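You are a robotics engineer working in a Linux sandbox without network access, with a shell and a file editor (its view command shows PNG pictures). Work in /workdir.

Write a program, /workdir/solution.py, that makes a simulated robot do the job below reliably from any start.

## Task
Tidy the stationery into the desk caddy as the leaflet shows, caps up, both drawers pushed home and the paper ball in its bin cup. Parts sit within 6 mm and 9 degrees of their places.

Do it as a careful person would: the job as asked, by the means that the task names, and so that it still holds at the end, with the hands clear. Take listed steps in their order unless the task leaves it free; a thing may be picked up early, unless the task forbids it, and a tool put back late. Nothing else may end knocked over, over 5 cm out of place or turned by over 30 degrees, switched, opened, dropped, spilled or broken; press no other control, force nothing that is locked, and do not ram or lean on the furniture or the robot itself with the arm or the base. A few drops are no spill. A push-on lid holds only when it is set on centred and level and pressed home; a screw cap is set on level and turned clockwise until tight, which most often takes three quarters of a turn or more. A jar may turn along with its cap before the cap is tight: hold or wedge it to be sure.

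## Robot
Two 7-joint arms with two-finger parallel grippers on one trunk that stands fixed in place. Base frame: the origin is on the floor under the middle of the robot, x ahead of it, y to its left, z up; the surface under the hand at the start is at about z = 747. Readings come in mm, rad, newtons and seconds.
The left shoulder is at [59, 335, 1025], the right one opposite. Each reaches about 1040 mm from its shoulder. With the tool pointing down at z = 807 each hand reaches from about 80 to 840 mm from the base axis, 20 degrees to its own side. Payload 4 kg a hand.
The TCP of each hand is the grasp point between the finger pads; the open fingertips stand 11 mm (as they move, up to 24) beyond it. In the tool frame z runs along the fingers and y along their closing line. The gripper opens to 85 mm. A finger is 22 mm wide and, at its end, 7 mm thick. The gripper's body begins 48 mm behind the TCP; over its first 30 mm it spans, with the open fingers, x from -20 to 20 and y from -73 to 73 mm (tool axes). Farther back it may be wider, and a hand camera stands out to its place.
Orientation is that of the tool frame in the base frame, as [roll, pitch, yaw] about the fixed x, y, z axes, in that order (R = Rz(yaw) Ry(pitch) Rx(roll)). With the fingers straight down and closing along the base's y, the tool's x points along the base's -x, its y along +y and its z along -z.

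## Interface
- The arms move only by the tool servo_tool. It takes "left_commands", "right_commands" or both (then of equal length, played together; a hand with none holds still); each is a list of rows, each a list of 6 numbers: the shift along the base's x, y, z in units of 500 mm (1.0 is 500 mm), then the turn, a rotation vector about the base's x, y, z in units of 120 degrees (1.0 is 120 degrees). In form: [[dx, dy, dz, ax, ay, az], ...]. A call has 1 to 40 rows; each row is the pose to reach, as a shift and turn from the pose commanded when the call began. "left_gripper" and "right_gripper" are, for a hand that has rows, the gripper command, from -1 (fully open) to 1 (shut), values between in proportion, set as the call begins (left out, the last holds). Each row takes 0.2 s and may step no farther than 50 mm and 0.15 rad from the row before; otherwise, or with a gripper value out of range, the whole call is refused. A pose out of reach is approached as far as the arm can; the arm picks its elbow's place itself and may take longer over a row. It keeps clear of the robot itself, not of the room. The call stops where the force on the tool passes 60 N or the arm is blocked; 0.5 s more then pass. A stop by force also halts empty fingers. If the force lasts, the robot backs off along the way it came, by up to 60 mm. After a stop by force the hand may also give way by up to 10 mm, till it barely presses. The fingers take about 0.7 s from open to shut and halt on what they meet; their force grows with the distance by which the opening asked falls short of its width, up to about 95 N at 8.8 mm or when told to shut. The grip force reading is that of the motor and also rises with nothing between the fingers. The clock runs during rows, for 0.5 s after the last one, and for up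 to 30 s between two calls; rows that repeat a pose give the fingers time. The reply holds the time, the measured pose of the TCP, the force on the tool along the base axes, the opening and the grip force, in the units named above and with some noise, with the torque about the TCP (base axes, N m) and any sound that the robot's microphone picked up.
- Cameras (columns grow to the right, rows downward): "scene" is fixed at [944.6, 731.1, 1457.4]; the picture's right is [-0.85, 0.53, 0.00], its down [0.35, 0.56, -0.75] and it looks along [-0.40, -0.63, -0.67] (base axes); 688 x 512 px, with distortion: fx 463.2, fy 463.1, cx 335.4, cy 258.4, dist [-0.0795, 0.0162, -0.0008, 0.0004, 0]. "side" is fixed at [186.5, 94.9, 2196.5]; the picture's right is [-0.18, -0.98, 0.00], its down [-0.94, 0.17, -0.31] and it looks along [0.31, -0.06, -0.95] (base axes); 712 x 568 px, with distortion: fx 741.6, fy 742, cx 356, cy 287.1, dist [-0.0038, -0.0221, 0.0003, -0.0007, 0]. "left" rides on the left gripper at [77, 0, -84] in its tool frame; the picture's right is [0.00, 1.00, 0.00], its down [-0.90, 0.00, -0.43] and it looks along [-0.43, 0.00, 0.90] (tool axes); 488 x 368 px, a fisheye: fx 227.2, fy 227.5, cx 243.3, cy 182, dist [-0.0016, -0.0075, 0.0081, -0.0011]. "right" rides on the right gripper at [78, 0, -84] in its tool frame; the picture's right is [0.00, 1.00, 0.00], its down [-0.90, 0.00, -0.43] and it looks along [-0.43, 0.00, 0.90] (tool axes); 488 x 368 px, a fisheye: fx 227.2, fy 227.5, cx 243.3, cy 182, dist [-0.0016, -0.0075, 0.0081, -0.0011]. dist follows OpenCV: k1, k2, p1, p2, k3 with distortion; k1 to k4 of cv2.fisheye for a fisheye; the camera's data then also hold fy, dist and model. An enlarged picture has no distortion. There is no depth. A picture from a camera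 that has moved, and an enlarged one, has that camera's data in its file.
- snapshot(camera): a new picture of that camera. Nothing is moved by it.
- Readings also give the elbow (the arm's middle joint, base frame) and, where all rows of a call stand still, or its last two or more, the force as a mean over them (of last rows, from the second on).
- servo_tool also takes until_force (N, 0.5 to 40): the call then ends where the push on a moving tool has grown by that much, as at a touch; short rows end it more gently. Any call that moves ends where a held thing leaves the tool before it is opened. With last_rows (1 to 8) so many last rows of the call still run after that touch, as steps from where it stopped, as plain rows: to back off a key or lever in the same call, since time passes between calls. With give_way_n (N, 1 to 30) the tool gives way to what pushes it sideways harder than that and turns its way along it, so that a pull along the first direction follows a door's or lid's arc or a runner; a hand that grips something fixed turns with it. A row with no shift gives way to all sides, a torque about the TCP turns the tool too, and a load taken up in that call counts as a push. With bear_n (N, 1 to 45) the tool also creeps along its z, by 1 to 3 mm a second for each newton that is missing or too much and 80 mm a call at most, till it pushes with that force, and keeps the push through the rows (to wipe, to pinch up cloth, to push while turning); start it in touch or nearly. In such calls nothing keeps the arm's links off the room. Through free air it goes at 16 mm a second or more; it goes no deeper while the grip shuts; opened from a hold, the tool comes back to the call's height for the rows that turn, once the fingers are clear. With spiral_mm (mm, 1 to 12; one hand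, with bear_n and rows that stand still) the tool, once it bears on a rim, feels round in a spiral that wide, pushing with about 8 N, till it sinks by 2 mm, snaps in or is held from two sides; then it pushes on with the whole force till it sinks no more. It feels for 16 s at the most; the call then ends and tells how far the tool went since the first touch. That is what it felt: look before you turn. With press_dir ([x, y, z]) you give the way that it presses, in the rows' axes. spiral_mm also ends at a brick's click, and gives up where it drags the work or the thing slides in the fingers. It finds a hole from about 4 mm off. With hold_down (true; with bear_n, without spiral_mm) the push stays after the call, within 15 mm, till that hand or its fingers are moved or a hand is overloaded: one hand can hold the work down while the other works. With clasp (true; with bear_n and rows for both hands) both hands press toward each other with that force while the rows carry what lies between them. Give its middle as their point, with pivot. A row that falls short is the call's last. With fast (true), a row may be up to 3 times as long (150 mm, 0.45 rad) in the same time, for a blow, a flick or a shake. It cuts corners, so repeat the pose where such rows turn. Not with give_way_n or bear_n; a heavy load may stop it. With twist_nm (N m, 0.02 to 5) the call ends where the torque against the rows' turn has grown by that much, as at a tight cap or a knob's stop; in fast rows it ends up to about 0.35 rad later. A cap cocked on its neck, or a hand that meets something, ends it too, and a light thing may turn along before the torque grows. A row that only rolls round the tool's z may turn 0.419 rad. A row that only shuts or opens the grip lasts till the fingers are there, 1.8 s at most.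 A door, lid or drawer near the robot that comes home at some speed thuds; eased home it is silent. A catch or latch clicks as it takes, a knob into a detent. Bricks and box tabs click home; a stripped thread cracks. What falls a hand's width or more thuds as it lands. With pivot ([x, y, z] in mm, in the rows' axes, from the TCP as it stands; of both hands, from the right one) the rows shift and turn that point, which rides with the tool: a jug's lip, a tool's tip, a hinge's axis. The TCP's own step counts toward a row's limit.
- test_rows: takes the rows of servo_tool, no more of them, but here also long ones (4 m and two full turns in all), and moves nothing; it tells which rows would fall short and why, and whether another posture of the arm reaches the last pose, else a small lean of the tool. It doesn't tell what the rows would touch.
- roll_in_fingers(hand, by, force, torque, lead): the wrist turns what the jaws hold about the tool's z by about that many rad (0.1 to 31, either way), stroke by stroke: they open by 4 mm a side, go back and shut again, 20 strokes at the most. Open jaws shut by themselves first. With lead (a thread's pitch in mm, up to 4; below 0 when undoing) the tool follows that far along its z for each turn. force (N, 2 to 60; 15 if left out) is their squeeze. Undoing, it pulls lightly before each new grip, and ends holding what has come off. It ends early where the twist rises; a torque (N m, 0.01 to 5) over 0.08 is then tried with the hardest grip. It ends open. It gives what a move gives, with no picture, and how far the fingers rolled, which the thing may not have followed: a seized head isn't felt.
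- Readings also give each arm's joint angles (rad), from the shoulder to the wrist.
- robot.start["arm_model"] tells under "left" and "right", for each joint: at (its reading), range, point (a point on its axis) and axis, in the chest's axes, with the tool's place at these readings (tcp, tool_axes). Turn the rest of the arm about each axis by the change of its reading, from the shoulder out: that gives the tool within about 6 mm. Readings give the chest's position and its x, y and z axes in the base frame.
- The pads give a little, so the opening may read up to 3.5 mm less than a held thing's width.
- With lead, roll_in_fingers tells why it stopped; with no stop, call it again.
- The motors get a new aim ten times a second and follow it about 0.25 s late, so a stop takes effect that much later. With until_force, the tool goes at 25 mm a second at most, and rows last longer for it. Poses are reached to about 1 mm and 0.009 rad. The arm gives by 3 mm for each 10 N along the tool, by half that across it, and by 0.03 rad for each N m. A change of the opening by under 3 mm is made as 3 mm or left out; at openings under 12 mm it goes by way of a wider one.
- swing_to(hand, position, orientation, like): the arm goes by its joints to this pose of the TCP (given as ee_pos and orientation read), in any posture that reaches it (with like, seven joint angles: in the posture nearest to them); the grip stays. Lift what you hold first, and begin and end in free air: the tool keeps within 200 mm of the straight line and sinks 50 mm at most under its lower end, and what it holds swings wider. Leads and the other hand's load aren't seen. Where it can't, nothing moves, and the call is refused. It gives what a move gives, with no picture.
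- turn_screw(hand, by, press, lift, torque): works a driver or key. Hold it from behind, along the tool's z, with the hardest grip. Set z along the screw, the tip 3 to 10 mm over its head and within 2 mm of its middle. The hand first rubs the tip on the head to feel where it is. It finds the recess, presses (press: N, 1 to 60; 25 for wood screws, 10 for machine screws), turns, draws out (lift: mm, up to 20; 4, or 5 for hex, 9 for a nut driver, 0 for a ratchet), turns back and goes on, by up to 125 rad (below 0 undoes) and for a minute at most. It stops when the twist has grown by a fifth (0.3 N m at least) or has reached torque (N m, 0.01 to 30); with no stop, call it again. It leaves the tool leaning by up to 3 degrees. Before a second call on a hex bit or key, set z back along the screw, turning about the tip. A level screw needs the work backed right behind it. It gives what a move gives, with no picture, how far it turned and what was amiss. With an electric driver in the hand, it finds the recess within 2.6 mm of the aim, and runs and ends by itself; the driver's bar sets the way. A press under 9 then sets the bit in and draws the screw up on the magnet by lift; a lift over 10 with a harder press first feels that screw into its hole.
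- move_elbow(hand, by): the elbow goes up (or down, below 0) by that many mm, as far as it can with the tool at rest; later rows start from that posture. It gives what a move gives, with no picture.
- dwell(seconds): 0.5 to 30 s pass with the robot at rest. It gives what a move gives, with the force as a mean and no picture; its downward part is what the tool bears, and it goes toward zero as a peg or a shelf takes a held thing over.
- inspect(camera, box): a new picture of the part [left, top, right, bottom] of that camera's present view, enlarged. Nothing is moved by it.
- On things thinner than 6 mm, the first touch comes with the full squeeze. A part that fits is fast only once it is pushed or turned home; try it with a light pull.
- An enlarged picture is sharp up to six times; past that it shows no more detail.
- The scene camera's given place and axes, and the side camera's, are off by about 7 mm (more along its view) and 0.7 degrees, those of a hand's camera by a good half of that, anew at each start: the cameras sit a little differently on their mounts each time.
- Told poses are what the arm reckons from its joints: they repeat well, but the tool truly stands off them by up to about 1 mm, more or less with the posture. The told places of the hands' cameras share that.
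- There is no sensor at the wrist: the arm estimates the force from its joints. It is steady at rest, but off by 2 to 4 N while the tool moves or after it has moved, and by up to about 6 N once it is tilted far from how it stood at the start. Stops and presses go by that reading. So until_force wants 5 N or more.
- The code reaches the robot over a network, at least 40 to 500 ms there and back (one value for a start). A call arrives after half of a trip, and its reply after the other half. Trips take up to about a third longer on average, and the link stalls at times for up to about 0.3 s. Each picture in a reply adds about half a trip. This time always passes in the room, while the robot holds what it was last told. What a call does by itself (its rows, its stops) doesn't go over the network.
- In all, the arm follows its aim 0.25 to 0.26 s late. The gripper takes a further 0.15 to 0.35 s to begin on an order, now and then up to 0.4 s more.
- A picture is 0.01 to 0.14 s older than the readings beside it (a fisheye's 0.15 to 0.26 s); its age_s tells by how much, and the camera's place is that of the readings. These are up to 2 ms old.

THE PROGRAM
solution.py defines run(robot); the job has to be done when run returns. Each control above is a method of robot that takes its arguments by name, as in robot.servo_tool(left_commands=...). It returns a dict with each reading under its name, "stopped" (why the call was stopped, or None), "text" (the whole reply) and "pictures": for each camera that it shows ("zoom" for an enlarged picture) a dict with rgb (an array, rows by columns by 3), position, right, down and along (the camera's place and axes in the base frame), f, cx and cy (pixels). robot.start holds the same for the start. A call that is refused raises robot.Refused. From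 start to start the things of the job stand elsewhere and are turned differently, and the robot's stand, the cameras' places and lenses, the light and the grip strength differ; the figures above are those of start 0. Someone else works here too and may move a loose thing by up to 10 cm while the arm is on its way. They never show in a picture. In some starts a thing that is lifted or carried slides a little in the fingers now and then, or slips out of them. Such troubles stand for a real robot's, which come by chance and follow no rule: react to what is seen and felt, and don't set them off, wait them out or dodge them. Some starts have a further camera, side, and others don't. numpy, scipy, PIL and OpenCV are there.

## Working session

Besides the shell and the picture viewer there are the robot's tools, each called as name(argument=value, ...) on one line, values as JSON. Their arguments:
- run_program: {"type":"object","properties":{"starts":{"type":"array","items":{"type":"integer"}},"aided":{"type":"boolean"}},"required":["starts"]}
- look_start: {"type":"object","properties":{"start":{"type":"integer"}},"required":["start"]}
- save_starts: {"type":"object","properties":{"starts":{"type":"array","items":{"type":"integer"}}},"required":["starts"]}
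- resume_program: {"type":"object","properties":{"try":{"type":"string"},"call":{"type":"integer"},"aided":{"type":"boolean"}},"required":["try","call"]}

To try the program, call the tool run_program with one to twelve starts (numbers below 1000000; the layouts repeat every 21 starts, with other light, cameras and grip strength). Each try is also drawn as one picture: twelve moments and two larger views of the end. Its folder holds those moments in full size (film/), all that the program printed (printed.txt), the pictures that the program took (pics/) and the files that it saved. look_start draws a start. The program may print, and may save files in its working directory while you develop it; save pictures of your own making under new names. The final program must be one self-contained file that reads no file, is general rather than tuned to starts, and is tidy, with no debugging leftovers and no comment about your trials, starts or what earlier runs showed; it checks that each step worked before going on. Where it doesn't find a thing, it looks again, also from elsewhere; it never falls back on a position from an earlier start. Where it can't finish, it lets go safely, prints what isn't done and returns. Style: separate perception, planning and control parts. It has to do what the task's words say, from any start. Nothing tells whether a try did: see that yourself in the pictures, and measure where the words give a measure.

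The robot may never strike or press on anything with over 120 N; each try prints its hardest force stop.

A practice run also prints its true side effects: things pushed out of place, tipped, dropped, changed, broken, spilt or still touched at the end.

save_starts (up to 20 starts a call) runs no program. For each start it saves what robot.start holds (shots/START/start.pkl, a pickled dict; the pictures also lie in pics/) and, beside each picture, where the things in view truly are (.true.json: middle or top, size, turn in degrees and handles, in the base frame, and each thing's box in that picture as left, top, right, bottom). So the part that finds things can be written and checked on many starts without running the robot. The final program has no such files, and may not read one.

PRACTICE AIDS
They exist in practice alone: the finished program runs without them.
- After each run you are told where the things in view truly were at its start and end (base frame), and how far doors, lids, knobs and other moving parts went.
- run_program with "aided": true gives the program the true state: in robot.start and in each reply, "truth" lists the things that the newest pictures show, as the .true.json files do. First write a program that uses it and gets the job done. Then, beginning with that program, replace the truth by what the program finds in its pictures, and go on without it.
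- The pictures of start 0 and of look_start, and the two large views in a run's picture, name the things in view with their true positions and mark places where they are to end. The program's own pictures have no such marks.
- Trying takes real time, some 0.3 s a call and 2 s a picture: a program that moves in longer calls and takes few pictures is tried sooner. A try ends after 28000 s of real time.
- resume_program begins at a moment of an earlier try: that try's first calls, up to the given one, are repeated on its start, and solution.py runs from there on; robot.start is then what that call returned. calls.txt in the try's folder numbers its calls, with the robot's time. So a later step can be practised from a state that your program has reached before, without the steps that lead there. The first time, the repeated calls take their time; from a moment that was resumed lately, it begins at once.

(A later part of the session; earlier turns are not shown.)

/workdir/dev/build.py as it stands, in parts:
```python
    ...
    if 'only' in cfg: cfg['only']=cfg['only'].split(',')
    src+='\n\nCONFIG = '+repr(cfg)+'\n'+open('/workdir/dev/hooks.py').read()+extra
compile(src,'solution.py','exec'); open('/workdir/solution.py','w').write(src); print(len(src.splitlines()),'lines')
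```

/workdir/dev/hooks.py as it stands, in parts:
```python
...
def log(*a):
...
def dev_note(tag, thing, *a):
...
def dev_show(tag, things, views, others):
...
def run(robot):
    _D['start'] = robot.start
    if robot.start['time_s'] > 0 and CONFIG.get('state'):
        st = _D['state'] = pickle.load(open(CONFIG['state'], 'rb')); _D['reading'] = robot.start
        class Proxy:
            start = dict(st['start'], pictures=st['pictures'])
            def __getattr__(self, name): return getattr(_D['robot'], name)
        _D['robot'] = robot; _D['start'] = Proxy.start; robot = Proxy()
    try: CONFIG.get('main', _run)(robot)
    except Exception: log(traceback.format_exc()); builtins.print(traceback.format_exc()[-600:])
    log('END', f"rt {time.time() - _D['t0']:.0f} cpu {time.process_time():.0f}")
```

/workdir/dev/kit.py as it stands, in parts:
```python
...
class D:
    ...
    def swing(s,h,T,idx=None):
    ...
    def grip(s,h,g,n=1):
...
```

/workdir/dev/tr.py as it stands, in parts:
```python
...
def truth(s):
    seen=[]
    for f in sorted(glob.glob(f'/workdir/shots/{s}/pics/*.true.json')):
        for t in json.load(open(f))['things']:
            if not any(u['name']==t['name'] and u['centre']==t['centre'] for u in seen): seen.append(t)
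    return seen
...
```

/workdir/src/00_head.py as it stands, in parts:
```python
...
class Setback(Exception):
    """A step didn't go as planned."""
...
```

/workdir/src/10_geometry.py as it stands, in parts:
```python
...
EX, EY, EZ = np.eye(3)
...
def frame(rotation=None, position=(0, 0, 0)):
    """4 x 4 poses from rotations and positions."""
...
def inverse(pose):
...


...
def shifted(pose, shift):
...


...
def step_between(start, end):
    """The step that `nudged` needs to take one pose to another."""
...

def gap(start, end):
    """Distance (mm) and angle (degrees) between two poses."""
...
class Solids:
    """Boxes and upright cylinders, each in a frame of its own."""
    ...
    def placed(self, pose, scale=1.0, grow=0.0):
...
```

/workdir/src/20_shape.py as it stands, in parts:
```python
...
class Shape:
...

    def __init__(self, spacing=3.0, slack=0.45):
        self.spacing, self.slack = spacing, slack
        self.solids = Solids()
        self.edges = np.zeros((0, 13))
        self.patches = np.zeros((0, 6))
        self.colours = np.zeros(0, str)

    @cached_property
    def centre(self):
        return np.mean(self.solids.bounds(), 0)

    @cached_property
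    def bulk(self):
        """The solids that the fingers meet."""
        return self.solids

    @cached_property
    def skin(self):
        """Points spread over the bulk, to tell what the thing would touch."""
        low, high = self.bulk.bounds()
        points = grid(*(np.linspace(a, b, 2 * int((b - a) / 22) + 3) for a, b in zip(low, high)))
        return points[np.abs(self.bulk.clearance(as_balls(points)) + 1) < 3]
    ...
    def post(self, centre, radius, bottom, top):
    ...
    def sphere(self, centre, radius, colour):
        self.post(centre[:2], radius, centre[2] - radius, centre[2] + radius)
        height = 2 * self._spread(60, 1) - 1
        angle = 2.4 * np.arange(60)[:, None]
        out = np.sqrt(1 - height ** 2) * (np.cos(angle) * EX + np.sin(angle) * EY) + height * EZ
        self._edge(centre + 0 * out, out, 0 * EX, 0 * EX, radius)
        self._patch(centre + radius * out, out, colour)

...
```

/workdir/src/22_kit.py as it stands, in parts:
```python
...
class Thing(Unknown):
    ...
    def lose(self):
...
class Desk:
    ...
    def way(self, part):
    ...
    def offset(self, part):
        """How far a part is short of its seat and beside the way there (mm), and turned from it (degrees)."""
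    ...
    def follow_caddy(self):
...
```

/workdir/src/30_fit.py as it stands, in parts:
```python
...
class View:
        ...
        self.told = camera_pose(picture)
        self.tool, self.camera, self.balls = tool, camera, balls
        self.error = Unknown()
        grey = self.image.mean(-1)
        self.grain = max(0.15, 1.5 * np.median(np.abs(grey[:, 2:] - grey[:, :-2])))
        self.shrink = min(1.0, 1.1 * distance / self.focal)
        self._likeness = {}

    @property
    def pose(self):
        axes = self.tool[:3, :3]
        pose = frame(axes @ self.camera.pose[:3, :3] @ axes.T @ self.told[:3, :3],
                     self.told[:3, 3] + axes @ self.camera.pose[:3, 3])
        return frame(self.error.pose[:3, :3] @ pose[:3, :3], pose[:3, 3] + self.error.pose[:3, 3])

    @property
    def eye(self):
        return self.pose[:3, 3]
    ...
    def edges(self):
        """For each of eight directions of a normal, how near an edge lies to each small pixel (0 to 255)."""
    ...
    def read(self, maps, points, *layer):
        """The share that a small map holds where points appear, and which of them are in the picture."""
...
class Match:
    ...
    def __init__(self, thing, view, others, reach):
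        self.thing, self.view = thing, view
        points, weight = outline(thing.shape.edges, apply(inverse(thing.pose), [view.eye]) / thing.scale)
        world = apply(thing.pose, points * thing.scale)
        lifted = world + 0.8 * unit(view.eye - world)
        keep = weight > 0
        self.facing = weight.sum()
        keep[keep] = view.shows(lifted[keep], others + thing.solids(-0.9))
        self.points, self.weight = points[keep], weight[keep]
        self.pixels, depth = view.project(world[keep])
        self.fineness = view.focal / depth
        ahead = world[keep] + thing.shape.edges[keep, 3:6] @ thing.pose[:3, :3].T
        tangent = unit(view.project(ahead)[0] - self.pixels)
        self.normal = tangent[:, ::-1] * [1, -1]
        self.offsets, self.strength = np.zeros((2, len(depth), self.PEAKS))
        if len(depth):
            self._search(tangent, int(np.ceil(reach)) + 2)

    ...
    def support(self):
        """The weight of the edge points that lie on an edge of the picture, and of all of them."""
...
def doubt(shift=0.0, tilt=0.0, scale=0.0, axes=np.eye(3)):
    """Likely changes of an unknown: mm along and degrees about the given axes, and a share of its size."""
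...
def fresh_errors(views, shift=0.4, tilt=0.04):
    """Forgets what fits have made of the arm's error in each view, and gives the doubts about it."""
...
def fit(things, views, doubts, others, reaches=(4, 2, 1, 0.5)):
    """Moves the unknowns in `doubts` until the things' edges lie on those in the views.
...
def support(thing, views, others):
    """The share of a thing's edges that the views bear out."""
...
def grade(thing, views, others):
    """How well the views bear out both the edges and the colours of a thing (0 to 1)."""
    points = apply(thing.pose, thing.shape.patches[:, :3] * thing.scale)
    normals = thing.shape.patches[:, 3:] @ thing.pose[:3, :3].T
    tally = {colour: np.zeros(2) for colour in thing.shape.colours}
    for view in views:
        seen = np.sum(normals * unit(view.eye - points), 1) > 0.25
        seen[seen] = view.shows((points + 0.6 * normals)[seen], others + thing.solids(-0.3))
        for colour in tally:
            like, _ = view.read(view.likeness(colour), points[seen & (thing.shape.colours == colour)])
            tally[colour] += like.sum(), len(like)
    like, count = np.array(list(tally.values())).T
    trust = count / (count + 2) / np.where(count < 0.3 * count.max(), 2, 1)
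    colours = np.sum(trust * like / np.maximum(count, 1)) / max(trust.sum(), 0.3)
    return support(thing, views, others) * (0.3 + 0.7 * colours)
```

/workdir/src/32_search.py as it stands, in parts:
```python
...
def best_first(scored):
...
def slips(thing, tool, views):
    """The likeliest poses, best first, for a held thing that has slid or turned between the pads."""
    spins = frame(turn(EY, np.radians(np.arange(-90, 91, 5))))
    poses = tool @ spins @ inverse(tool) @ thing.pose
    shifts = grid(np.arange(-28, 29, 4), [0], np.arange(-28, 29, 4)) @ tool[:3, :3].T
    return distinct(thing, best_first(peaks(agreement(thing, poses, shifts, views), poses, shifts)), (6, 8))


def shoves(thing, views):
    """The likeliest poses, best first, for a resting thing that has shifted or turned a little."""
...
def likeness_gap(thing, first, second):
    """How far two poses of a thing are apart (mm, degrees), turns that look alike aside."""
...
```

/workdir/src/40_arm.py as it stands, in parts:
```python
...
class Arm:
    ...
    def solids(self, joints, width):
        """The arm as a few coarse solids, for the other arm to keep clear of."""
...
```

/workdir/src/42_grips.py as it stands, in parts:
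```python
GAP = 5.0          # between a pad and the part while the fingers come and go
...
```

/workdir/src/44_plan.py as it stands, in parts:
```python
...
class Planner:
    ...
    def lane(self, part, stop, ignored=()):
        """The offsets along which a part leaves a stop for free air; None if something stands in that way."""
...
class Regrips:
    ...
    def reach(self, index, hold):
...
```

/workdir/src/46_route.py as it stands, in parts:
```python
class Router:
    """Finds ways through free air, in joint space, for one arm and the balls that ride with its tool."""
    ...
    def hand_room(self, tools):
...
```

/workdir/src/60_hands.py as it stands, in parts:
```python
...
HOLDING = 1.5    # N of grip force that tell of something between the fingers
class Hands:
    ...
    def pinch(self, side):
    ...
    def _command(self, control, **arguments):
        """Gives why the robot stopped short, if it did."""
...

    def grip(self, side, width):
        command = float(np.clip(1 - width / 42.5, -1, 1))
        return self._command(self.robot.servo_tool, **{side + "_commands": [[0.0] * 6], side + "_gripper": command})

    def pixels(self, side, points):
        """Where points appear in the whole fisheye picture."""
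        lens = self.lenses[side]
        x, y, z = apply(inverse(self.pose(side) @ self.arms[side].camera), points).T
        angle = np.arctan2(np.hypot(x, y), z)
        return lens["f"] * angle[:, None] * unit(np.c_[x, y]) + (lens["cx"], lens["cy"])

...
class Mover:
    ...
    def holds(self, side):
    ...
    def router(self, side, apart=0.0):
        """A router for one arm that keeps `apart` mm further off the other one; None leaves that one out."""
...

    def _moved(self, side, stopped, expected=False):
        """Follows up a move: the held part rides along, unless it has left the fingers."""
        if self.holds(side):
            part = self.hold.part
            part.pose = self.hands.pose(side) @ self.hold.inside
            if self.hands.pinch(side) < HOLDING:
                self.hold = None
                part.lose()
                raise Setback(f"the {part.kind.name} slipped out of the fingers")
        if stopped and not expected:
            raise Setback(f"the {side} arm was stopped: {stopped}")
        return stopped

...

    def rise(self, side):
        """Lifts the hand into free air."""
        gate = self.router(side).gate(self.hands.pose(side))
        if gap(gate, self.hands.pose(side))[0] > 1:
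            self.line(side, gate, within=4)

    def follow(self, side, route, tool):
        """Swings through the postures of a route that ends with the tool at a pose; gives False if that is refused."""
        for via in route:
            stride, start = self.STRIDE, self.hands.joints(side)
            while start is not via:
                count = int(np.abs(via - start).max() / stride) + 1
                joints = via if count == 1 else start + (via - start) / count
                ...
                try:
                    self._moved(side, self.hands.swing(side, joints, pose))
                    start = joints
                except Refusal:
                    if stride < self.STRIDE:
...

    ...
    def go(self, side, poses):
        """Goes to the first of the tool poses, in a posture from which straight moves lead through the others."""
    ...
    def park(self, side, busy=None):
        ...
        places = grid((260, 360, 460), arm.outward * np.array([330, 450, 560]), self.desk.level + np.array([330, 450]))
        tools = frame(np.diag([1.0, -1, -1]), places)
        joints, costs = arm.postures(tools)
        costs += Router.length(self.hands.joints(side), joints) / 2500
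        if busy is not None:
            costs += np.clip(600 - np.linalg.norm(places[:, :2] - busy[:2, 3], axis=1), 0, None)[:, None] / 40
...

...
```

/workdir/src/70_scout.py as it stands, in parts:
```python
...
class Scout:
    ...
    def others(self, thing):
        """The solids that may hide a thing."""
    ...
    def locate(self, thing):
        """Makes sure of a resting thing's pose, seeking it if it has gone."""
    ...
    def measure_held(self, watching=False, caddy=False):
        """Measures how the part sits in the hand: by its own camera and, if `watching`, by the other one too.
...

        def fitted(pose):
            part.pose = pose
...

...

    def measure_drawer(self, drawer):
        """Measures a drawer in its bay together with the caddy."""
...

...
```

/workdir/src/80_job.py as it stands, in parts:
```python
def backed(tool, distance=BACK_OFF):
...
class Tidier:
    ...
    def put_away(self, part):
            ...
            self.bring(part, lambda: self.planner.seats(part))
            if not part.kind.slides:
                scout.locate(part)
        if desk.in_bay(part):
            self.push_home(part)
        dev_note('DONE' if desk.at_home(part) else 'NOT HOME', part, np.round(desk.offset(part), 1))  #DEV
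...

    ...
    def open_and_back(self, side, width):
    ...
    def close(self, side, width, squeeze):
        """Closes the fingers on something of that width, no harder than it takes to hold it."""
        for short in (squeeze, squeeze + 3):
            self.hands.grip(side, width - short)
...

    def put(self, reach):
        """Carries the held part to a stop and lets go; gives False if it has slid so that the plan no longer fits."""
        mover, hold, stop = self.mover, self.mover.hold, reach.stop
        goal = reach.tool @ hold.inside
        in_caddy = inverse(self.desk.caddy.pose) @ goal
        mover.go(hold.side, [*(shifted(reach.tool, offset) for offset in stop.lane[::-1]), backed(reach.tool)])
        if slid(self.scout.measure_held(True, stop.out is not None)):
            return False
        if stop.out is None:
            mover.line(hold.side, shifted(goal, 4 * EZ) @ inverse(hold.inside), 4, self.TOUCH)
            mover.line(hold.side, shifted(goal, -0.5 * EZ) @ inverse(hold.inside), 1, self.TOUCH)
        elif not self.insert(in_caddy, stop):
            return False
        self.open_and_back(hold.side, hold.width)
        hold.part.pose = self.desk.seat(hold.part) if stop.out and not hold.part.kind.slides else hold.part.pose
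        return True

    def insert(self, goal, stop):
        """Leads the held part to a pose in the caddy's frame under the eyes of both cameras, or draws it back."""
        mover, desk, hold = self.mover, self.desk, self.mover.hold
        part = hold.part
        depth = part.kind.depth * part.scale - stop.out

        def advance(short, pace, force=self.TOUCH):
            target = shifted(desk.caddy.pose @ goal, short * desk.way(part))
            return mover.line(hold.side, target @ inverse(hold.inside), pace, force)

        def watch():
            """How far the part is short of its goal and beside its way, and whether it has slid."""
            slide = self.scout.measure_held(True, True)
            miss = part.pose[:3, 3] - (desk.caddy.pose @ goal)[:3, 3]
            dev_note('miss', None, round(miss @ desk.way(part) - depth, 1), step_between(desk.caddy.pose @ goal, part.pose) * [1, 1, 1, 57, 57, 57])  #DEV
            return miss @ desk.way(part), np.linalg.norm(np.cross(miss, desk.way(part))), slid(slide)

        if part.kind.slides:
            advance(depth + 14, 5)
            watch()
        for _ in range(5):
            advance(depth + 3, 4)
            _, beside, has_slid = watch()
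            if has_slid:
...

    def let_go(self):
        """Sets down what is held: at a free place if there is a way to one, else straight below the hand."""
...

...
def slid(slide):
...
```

```bash
cd /workdir && cat > dev/ed.py <<'E'
def sub(path, old, new):
    path='/workdir/'+path
    s=open(path).read(); assert s.count(old)==1,(path,old[:70],s.count(old)); open(path,'w').write(s.replace(old,new))
def cut(path, start, end, new):
    """replace from `start` up to (not including) `end`; end=None -> to the end of file"""
    path='/workdir/'+path
    s=open(path).read(); assert s.count(start)==1,(path,start,s.count(start)); a=s.index(start); b=s.index(end,a+1) if end else len(s); open(path,'w').write(s[:a]+new+s[b:])
HEAD,GEO,SHAPE,KIT,FIT,SEARCH,ARM,GRIPS,PLAN,ROUTE,HANDS,SCOUT,JOB=['src/'+n+'.py' for n in '00_head 10_geometry 20_shape 22_kit 30_fit 32_search 40_arm 42_grips 44_plan 46_route 60_hands 70_scout 80_job'.split()]
E
python3 - <<'E'
exec(open('/workdir/dev/ed.py').read())
sub(SHAPE,'''    @cached_property
    def skin(self):''','''    @cached_property
    def screen(self):
        """The solids that may hide its own edges."""
        return self.solids

    @cached_property
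    def skin(self):''')
sub(SHAPE,'''        self.post(centre[:2], radius, centre[2] - radius, centre[2] + radius)
''','''        self.post(centre[:2], radius, centre[2] - radius, centre[2] + radius)
        self.screen = Solids()
''')
sub(KIT,'''    @property
    def middle(self):''','''    def screen(self, grow):
        return self.shape.screen.placed(self.pose, self.scale, grow)

    @property
    def middle(self):''')
sub(FIT,'others + thing.solids(-0.9)','others + thing.screen(-0.9)')
sub(FIT,'others + thing.solids(-0.3)','others + thing.screen(-0.3)')
cut(HANDS,'    def grip(self','    def pixels(','''    def grip(self, side, width):
        arguments = {side + "_commands": [[0.0] * 6], side + "_gripper": float(np.clip(1 - width / 42.5, -1, 1))}
        if self._command(self.robot.servo_tool, **arguments):
            self._command(self.robot.servo_tool, **arguments)
            self.aims[side] = self.pose(side)

''')
cut(HANDS,'    def _moved(','    def rise(','''    def _move(self, move, side, *arguments):
        """Makes a move, with which the held part rides along unless it leaves the fingers; gives what stopped it."""
        for _ in range(2):
            before = self.hands.pose(side)
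            stopped = move(side, *arguments)
            if self.holds(side):
                self.hold.part.pose = self.hands.pose(side) @ self.hold.inside
                self.check_hold(step_between(self.hands.pose(side), before)[:3] / 2)
            if not stopped or "left the tool" not in stopped:
                break
        return stopped

    def check_hold(self, back=np.zeros(3)):
        """Gives the held part up as lost, about that far back on its way, if the fingers no longer feel it."""
        hold = self.hold
        if self.hands.pinch(hold.side) < HOLDING:
            self.hold, hold.part.pose = None, shifted(hold.part.pose, back)
            hold.part.lose()
            self.hands.grip(hold.side, hold.width + 2 * GAP)
            raise Setback(f"the {hold.part.kind.name} slipped out of the fingers")

    def line(self, side, target, pace=15.0, force=None, within=2.5):
        """Moves straight to a pose and makes good what is missed of it; gives whether a touch ended the move."""
        for _ in range(3):
            stopped = self._move(self.hands.line, side, target, pace, force)
            if stopped and not force:
                raise Setback(f"the {side} arm was stopped: {stopped}")
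            distance, angle = gap(self.hands.pose(side), target)
            if stopped or distance + angle < within:
                return bool(stopped)
        if distance + angle > within + 3:
            raise Setback(f"the {side} hand fell {distance:.0f} mm short")
        return False

''')
sub(HANDS,'''                    self._moved(side, self.hands.swing(side, joints, pose))
''','''                    if stopped := self._move(self.hands.swing, side, joints, pose):
                        raise Setback(f"the {side} arm was stopped: {stopped}")
''')
sub(HANDS,'''        tools = frame(np.diag([1.0, -1, -1]), places)
''','''        tools = frame(np.diag([1.0, -1, -1]), places)
        free = self.router(side, None).hand_room(tools) > Router.MARGIN
        places, tools = places[free], tools[free]
''')
cut(SCOUT,'''        def fitted(pose):''','''    def measure_drawer(''','''        def fitted(thing, pose):
            thing.pose = pose
            doubts = {part: doubt((3, 0.5, 3), (0.6, 4, 0.6), axes=tool[:3, :3])} | fresh_errors(views)
            if caddy:
                doubts[desk.caddy] = doubt((1.5, 1.5, 0.3), (0.05, 0.05, 0.5))
            fit(things, views, doubts, desk.solids(*things), (3, 1.5, 0.8, 0.5))
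            return support(thing, views, self.others(thing)), thing.pose

        def settle(thing, expected, rivals):
            """Fits a thing where it is expected and, if that isn't convincing, at rival poses; gives the support."""
            score, pose = fitted(thing, expected)
            if score > 0.6 or thing.kind.leeway > 10:
                return score
            thing.pose = expected
            ranked = [(score + 0.08, pose), *(fitted(thing, rival) for rival in rivals())]
            return fitted(thing, best_first(ranked)[0][1])[0]

        expected = tool @ hold.inside
        settle(part, expected, lambda: slips(part, tool, views))
        caddy_gone = caddy and settle(desk.caddy, desk.caddy.pose, lambda: shoves(desk.caddy, views)) < 0.6 * self.THERE
        hold.inside = inverse(tool) @ part.pose
        desk.follow_caddy()
        dev_note('held', part, round(support(part, views, self.others(part)), 2), step_between(expected, part.pose) * [1, 1, 1, 57, 57, 57], caddy and round(support(desk.caddy, views, self.others(desk.caddy)), 2))  #DEV
        dev_show('held', things, views, desk.solids(*things))  #DEV
        self.mover.check_hold()
        if caddy_gone:
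            desk.caddy.strayed = True
            raise Setback("the caddy isn't where it was")
        return likeness_gap(part, expected, part.pose)

''')
sub(SEARCH,"poses, shifts)), (6, 8))","poses, shifts)), (6, 8), 4)")
cut(JOB,'    def put(self, reach):','    def let_go(','''    def put(self, reach):
        """Carries the held part to a stop and lets go; gives False if it has slid so that the plan no longer fits."""
        mover, hold, stop = self.mover, self.mover.hold, reach.stop
        goal = reach.tool @ hold.inside
        in_caddy = inverse(self.desk.caddy.pose) @ goal
        mover.go(hold.side, [*(shifted(reach.tool, offset) for offset in stop.lane[::-1]), backed(reach.tool)])
        if slid(self.scout.measure_held(True, stop.out is not None)):
            return False
        if stop.out is None:
            mover.line(hold.side, shifted(goal, 4 * EZ) @ inverse(hold.inside), 4, self.TOUCH)
            mover.line(hold.side, shifted(goal, -0.5 * EZ) @ inverse(hold.inside), 1, self.TOUCH)
        else:
            inserted = False
            try:
                inserted = not slid(gap(goal, self.desk.caddy.pose @ in_caddy)) and self.insert(in_caddy, stop)
            finally:
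                if mover.hold and not inserted:
                    self.draw_out()
            if not inserted:
                return False
        self.open_and_back(hold.side, hold.width)
        return True

    def insert(self, goal, stop):
        """Leads the held part to a pose in the caddy's frame under the eyes of both cameras; gives whether it got there."""
        mover, desk, hold = self.mover, self.desk, self.mover.hold
        part = hold.part
        depth = part.kind.depth * part.scale - stop.out

        def advance(short, pace, force=self.TOUCH):
            target = shifted(desk.caddy.pose @ goal, short * desk.way(part))
            return mover.line(hold.side, target @ inverse(hold.inside), pace, force)

        def watch():
            """How far the part is short of its goal and beside its way, and whether it has slid."""
            slide = self.scout.measure_held(True, True)
            miss = part.pose[:3, 3] - (desk.caddy.pose @ goal)[:3, 3]
            dev_note('miss', None, round(miss @ desk.way(part) - depth, 1), step_between(desk.caddy.pose @ goal, part.pose) * [1, 1, 1, 57, 57, 57])  #DEV
            return miss @ desk.way(part), np.linalg.norm(np.cross(miss, desk.way(part))), slid(slide)

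        if part.kind.slides:
            advance(depth + 14, 5)
            watch()
        for _ in range(5):
            advance(depth + 3, 4)
            _, beside, has_slid = watch()
            if has_slid:
                return False
            if beside > 0.4 * max(part.kind.leeway, 4):
                continue
            advance(max(depth - 7, 0), 1.5)
            short = watch()[0]
            dev_note('entered' if short < depth - 3 else 'JAM', None, round(short - depth, 1))  #DEV
            if short < depth - 3:
                if short > 5:
                    advance(4, 4)
                advance(-0.5, 1)
                return depth < 15 or watch()[0] < max(part.kind.leeway, 4, depth - 35)
            advance(depth + 5, 5, None)
        return False

    def draw_out(self):
        """Takes the held part straight back from its seat until it is clear of the caddy."""
        side, part = self.mover.hold.side, self.mover.hold.part
        length = part.kind.depth * part.scale + 14 - self.desk.offset(part)[0]
        if length > 2:
            self.mover.line(side, shifted(self.hands.pose(side), length * self.desk.way(part)), 6)

''')
sub(JOB,'''            if not part.kind.slides:
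                scout.locate(part)
''','''            if not part.kind.slides:
                part.pose = shifted(part.pose, -desk.offset(part)[0] * desk.way(part))
                scout.locate(part)
''')
sub(JOB,'for short in (squeeze, squeeze + 3):','for short in (squeeze, squeeze + 3, 2 * squeeze + 2):')
sub('dev/hooks.py','''    log('END', f"rt''','''    log('END', __import__('resource').getrusage(0).ru_maxrss // 1000, 'MB', f"rt''')
E
grep -n "strayed" src/*.py | cut -c1-150
```

```text
src/22_kit.py:241:        self.strayed = False     # it has left its pose, and is likely somewhere near
src/22_kit.py:249:        self.known, self.oriented, self.strayed, self.stowed = False, False, True, None
src/22_kit.py:316:        """What the hands keep clear of: the things, the places where strayed ones may be, and the unseen room."""
src/22_kit.py:319:            if thing.strayed and not thing.known:
src/70_scout.py:125:                thing.strayed &= not thing.known
src/70_scout.py:152:        if thing.strayed:
src/70_scout.py:160:            thing.strayed = False
src/70_scout.py:228:            desk.caddy.strayed = True
src/80_job.py:38:        """Tries a step until it works; before each try, finds again what has strayed."""
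src/80_job.py:42:                    if thing.strayed:
```

```bash
cd /workdir && ls && wc -l src/*.py
```

```text
dev
my
pics
runs
shots
solution.py
src
start0
    19 src/00_head.py
   151 src/10_geometry.py
   128 src/20_shape.py
   384 src/22_kit.py
   299 src/30_fit.py
   154 src/32_search.py
   146 src/40_arm.py
    86 src/42_grips.py
   306 src/44_plan.py
   107 src/46_route.py
   271 src/60_hands.py
   261 src/70_scout.py
   290 src/80_job.py
  2602 total
```

```bash
cd /workdir && cat src/80_job.py
```

```text
def backed(tool, distance=BACK_OFF):
    return shifted(tool, -distance * tool[:3, 2])


class Tidier:
    """Puts the parts away one by one, checking each step and trying again after a setback."""

    TOUCH = 8.0    # N at which a careful move ends
    TRIES = 7
    ROUNDS = 2

    def __init__(self, robot):
        self.hands, self.desk = Hands(robot), Desk()
        self.mover = Mover(self.hands, self.desk)
        self.scout = Scout(self.hands, self.mover, self.desk)
        self.planner = Planner(self.hands.arms, self.desk)

    def tidy(self):
        if not dev_resume(self):  #DEV
          self.scout.explore()  #DEV
        #FINAL self.scout.explore()
        for _ in range(self.ROUNDS):
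            for part in self.desk.parts:
                if not part.seated:
                    if dev_skip(part): continue  #DEV
                    dev_checkpoint(self, part)  #DEV
                    self.persist(self.put_away, part)
            self.let_go()
            self.persist(self.scout.review)
            if not [name for name in self.undone() if name in CONFIG.get('only', [name])]: return  #DEV
            if not self.undone():
                return

    def undone(self):
        return [part.kind.name for part in self.desk.parts if not part.seated]

    def persist(self, step, *arguments):
        """Tries a step until it works; before each try, finds again what has strayed."""
        for _ in range(self.TRIES):
            try:
                for thing in [self.desk.caddy, *self.desk.parts]:
                    if thing.strayed:
                        self.scout.locate(thing)
                return step(*arguments)
            except Setback as setback:
                dev_note('SETBACK', arguments[0] if arguments else None, str(setback))  #DEV
                print(f"Setback: {setback}")

    def put_away(self, part):
        desk, scout, mover = self.desk, self.scout, self.mover
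        if mover.hold and mover.hold.part is not part:
            self.let_go()
        if not mover.hold:
            scout.locate(part)
            scout.audit(part)
        if mover.hold or not (desk.at_home(part) or desk.in_bay(part)):
            self.clear_way(part)
            self.bring(part, lambda: self.planner.seats(part))
            if not part.kind.slides:
                part.pose = shifted(part.pose, -desk.offset(part)[0] * desk.way(part))
                scout.locate(part)
        if desk.in_bay(part):
            self.push_home(part)
        dev_note('DONE' if desk.at_home(part) else 'NOT HOME', part, np.round(desk.offset(part), 1))  #DEV
        if not desk.settle(part):
            raise Setback(f"the {part.kind.name} isn't home")

    def clear_way(self, part):
        """Moves aside the loose parts that keep a part from its seat, and the caddy if that isn't enough."""
        if self.mover.hold:
            if self.planner.plan(part, self.planner.seats(part), self.mover.hold)[0]:
                return
            self.let_go()
            self.scout.locate(part)
        blockers = self.planner.blockers(part)
        if blockers is None:
            self.move_caddy()
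            self.scout.locate(part)
            blockers = self.planner.blockers(part) or []
        self.set_aside(blockers, self.desk.footprint(self.desk.caddy.pose) + part.solids())

    def set_aside(self, parts, room):
        for part in parts:
            dev_note('blocker', part)  #DEV
            self.scout.locate(part)
            self.bring(part, lambda: self.planner.rests(part, room))

    def move_caddy(self):
        """Drags the caddy by its cup to where the hands can work on it."""
        hands, mover, caddy = self.hands, self.mover, self.desk.caddy
        self.scout.locate(caddy)
        path = self.planner.haul()
        dev_note('HAUL', caddy, step_between(path[0], path[-1]) * [1, 1, 1, 57, 57, 57])  #DEV
        if sum(gap(path[0], path[-1])) < 1:
            raise Setback("the caddy stands well, but a part can't be got into it")
        self.set_aside(*self.planner.swept(path))
        side, grip = self.planner.handle(path)
        with self.fingers_round(caddy, side, path @ grip, CUP_WALL):
            hands.grip(side, 0)
            for tool in path[1:] @ grip:
                stuck = mover.line(side, shifted(tool, EZ), 6, 3 * self.TOUCH)
                caddy.pose = shifted(hands.pose(side), -EZ) @ inverse(grip)
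                self.desk.follow_caddy()
                if stuck:
                    break
        self.open_and_back(side, CUP_WALL)
        self.scout.locate(caddy)
        dev_note('HAULED', caddy, step_between(path[-1], caddy.pose) * [1, 1, 1, 57, 57, 57])  #DEV

    def bring(self, part, goals):
        """Takes a part to one of the stops that `goals` lists, by way of the desk if need be."""
        for _ in range(10):
            reaches, cost = self.planner.plan(part, goals(), self.mover.hold)
            dev_plan(part, reaches, cost)  #DEV
            if not reaches:
                raise Setback(f"no way to move the {part.kind.name}")
            if not self.mover.hold:
                self.take(part, reaches[0])
            elif self.put(reaches[0]) and len(reaches) == 1:
                return
        raise Setback(f"the {part.kind.name} won't come to its place")

    @contextmanager
    def fingers_round(self, thing, side, tools, width):
        """Brings open fingers round a thing at the first of some tool poses; a setback there takes them away again."""
        grip = inverse(thing.pose) @ tools[0]
        self.mover.rise(side)
        self.hands.grip(side, width + 2 * GAP)
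        self.mover.go(side, [backed(tools[0]), *tools])
        pose = self.scout.glance(thing, side)
        if pose is None:
            raise Setback(f"the {thing.kind.name} isn't where it was")
        thing.pose = pose
        try:
            if self.mover.line(side, pose @ grip, 4, self.TOUCH, 1.5):
                raise Setback(f"the fingers met something at the {thing.kind.name}")
            yield
        except Setback:
            self.open_and_back(side, width)
            raise

    def open_and_back(self, side, width):
        self.mover.hold = None
        self.hands.grip(side, width + 2 * GAP)
        self.mover.line(side, backed(self.hands.pose(side)), 8)

    def take(self, part, reach):
        hands, side, rise = self.hands, reach.side, reach.stop.lane[-1]
        with self.fingers_round(part, side, [reach.tool, shifted(reach.tool, rise)], reach.width):
            self.close(side, reach.width, part.kind.squeeze)
        self.mover.hold = Hold(side, part, inverse(hands.pose(side)) @ part.pose, reach.width)
        self.mover.line(side, shifted(hands.pose(side), rise), 10)
        self.scout.measure_held()

    def close(self, side, width, squeeze):
        """Closes the fingers on something of that width, no harder than it takes to hold it."""
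        for short in (squeeze, squeeze + 3, 2 * squeeze + 2):
            self.hands.grip(side, width - short)
            if self.hands.pinch(side) > 3 * HOLDING:
                break
        if self.hands.pinch(side) < 2 * HOLDING or self.hands.width(side) > width + 4:
            raise Setback("the fingers didn't close on the part as they should")

    def put(self, reach):
        """Carries the held part to a stop and lets go; gives False if it has slid so that the plan no longer fits."""
        mover, hold, stop = self.mover, self.mover.hold, reach.stop
        goal = reach.tool @ hold.inside
        in_caddy = inverse(self.desk.caddy.pose) @ goal
        mover.go(hold.side, [*(shifted(reach.tool, offset) for offset in stop.lane[::-1]), backed(reach.tool)])
        if slid(self.scout.measure_held(True, stop.out is not None)):
            return False
        if stop.out is None:
            mover.line(hold.side, shifted(goal, 4 * EZ) @ inverse(hold.inside), 4, self.TOUCH)
            mover.line(hold.side, shifted(goal, -0.5 * EZ) @ inverse(hold.inside), 1, self.TOUCH)
        else:
            inserted = False
            try:
                inserted = not slid(gap(goal, self.desk.caddy.pose @ in_caddy)) and self.insert(in_caddy, stop)
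            finally:
                if mover.hold and not inserted:
                    self.draw_out()
            if not inserted:
                return False
        self.open_and_back(hold.side, hold.width)
        return True

    def insert(self, goal, stop):
        """Leads the held part to a pose in the caddy's frame under the eyes of both cameras; gives whether it got there."""
        mover, desk, hold = self.mover, self.desk, self.mover.hold
        part = hold.part
        depth = part.kind.depth * part.scale - stop.out

        def advance(short, pace, force=self.TOUCH):
            target = shifted(desk.caddy.pose @ goal, short * desk.way(part))
            return mover.line(hold.side, target @ inverse(hold.inside), pace, force)

        def watch():
            """How far the part is short of its goal and beside its way, and whether it has slid."""
            slide = self.scout.measure_held(True, True)
            miss = part.pose[:3, 3] - (desk.caddy.pose @ goal)[:3, 3]
            dev_note('miss', None, round(miss @ desk.way(part) - depth, 1), step_between(desk.caddy.pose @ goal, part.pose) * [1, 1, 1, 57, 57, 57])  #DEV
            return miss @ desk.way(part), np.linalg.norm(np.cross(miss, desk.way(part))), slid(slide)

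        if part.kind.slides:
            advance(depth + 14, 5)
            watch()
        for _ in range(5):
            advance(depth + 3, 4)
            _, beside, has_slid = watch()
            if has_slid:
                return False
            if beside > 0.4 * max(part.kind.leeway, 4):
                continue
            advance(max(depth - 7, 0), 1.5)
            short = watch()[0]
            dev_note('entered' if short < depth - 3 else 'JAM', None, round(short - depth, 1))  #DEV
            if short < depth - 3:
                if short > 5:
                    advance(4, 4)
                advance(-0.5, 1)
                return depth < 15 or watch()[0] < max(part.kind.leeway, 4, depth - 35)
            advance(depth + 5, 5, None)
        return False

    def draw_out(self):
        """Takes the held part straight back from its seat until it is clear of the caddy."""
        side, part = self.mover.hold.side, self.mover.hold.part
        length = part.kind.depth * part.scale + 14 - self.desk.offset(part)[0]
        if length > 2:
            self.mover.line(side, shifted(self.hands.pose(side), length * self.desk.way(part)), 6)

    def let_go(self):
        """Sets down what is held: at a free place if there is a way to one, else straight below the hand."""
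        mover = self.mover
        with suppress(Setback):
            if mover.hold:
                part = mover.hold.part
                self.bring(part, lambda: self.planner.rests(part))
        with suppress(Setback):
            if mover.hold:
                drop = mover.hold.part.solids().bounds()[0][2] - self.desk.level + 1
                mover.line(mover.hold.side, shifted(self.hands.pose(mover.hold.side), -drop * EZ), 4, self.TOUCH)
        if mover.hold:
            mover.hold.part.lose()
            self.open_and_back(mover.hold.side, mover.hold.width)

    def withdraw(self):
        """Leaves the hands empty and clear of everything."""
        with suppress(Setback):
            self.let_go()
        for side in SIDES:
            with suppress(Setback):
                self.mover.park(side, self.desk.caddy.pose)

    def push_home(self, drawer):
        """Pushes a drawer in by its knob with the shut fingers, till it is seen to be at its stop."""
        mover, desk = self.mover, self.desk
        for past in (2.0, 3.0, 4.5):
            stroke, way = desk.offset(drawer)[0] + 12, desk.way(drawer)
            cost, side, tool = self.planner.push(drawer, stroke)
            if not np.isfinite(cost):
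                raise Setback(f"no room to push the {drawer.kind.name}")
            mover.rise(side)
            self.hands.grip(side, 0)
            mover.go(side, [shifted(tool, stroke * way), tool])
            if not mover.line(side, shifted(tool, 3 * way), 4, self.TOUCH):
                mover.line(side, shifted(tool, -past * way), 0.8, 1.5 * self.TOUCH)
            out = (self.hands.pose(side) - tool)[:3, 3] @ way
            drawer.pose = desk.seat(drawer, max(out, 0))
            mover.line(side, shifted(tool, (out + 14) * way), 8)
            mover.rise(side)
            self.scout.measure_drawer(drawer)
            if drawer.seated or not desk.in_bay(drawer):
                return


def slid(slide):
    return slide[0] > 3.5 or slide[1] > 5


def run(robot):
    tidier = Tidier(robot)
    try:
        tidier.tidy()
    except Setback as setback:
        print(f"Giving up: {setback}")
    finally:
        tidier.withdraw()
        undone = tidier.undone()
        print("Not done: " + ", ".join(undone) if undone else "All parts are in the caddy.")
```

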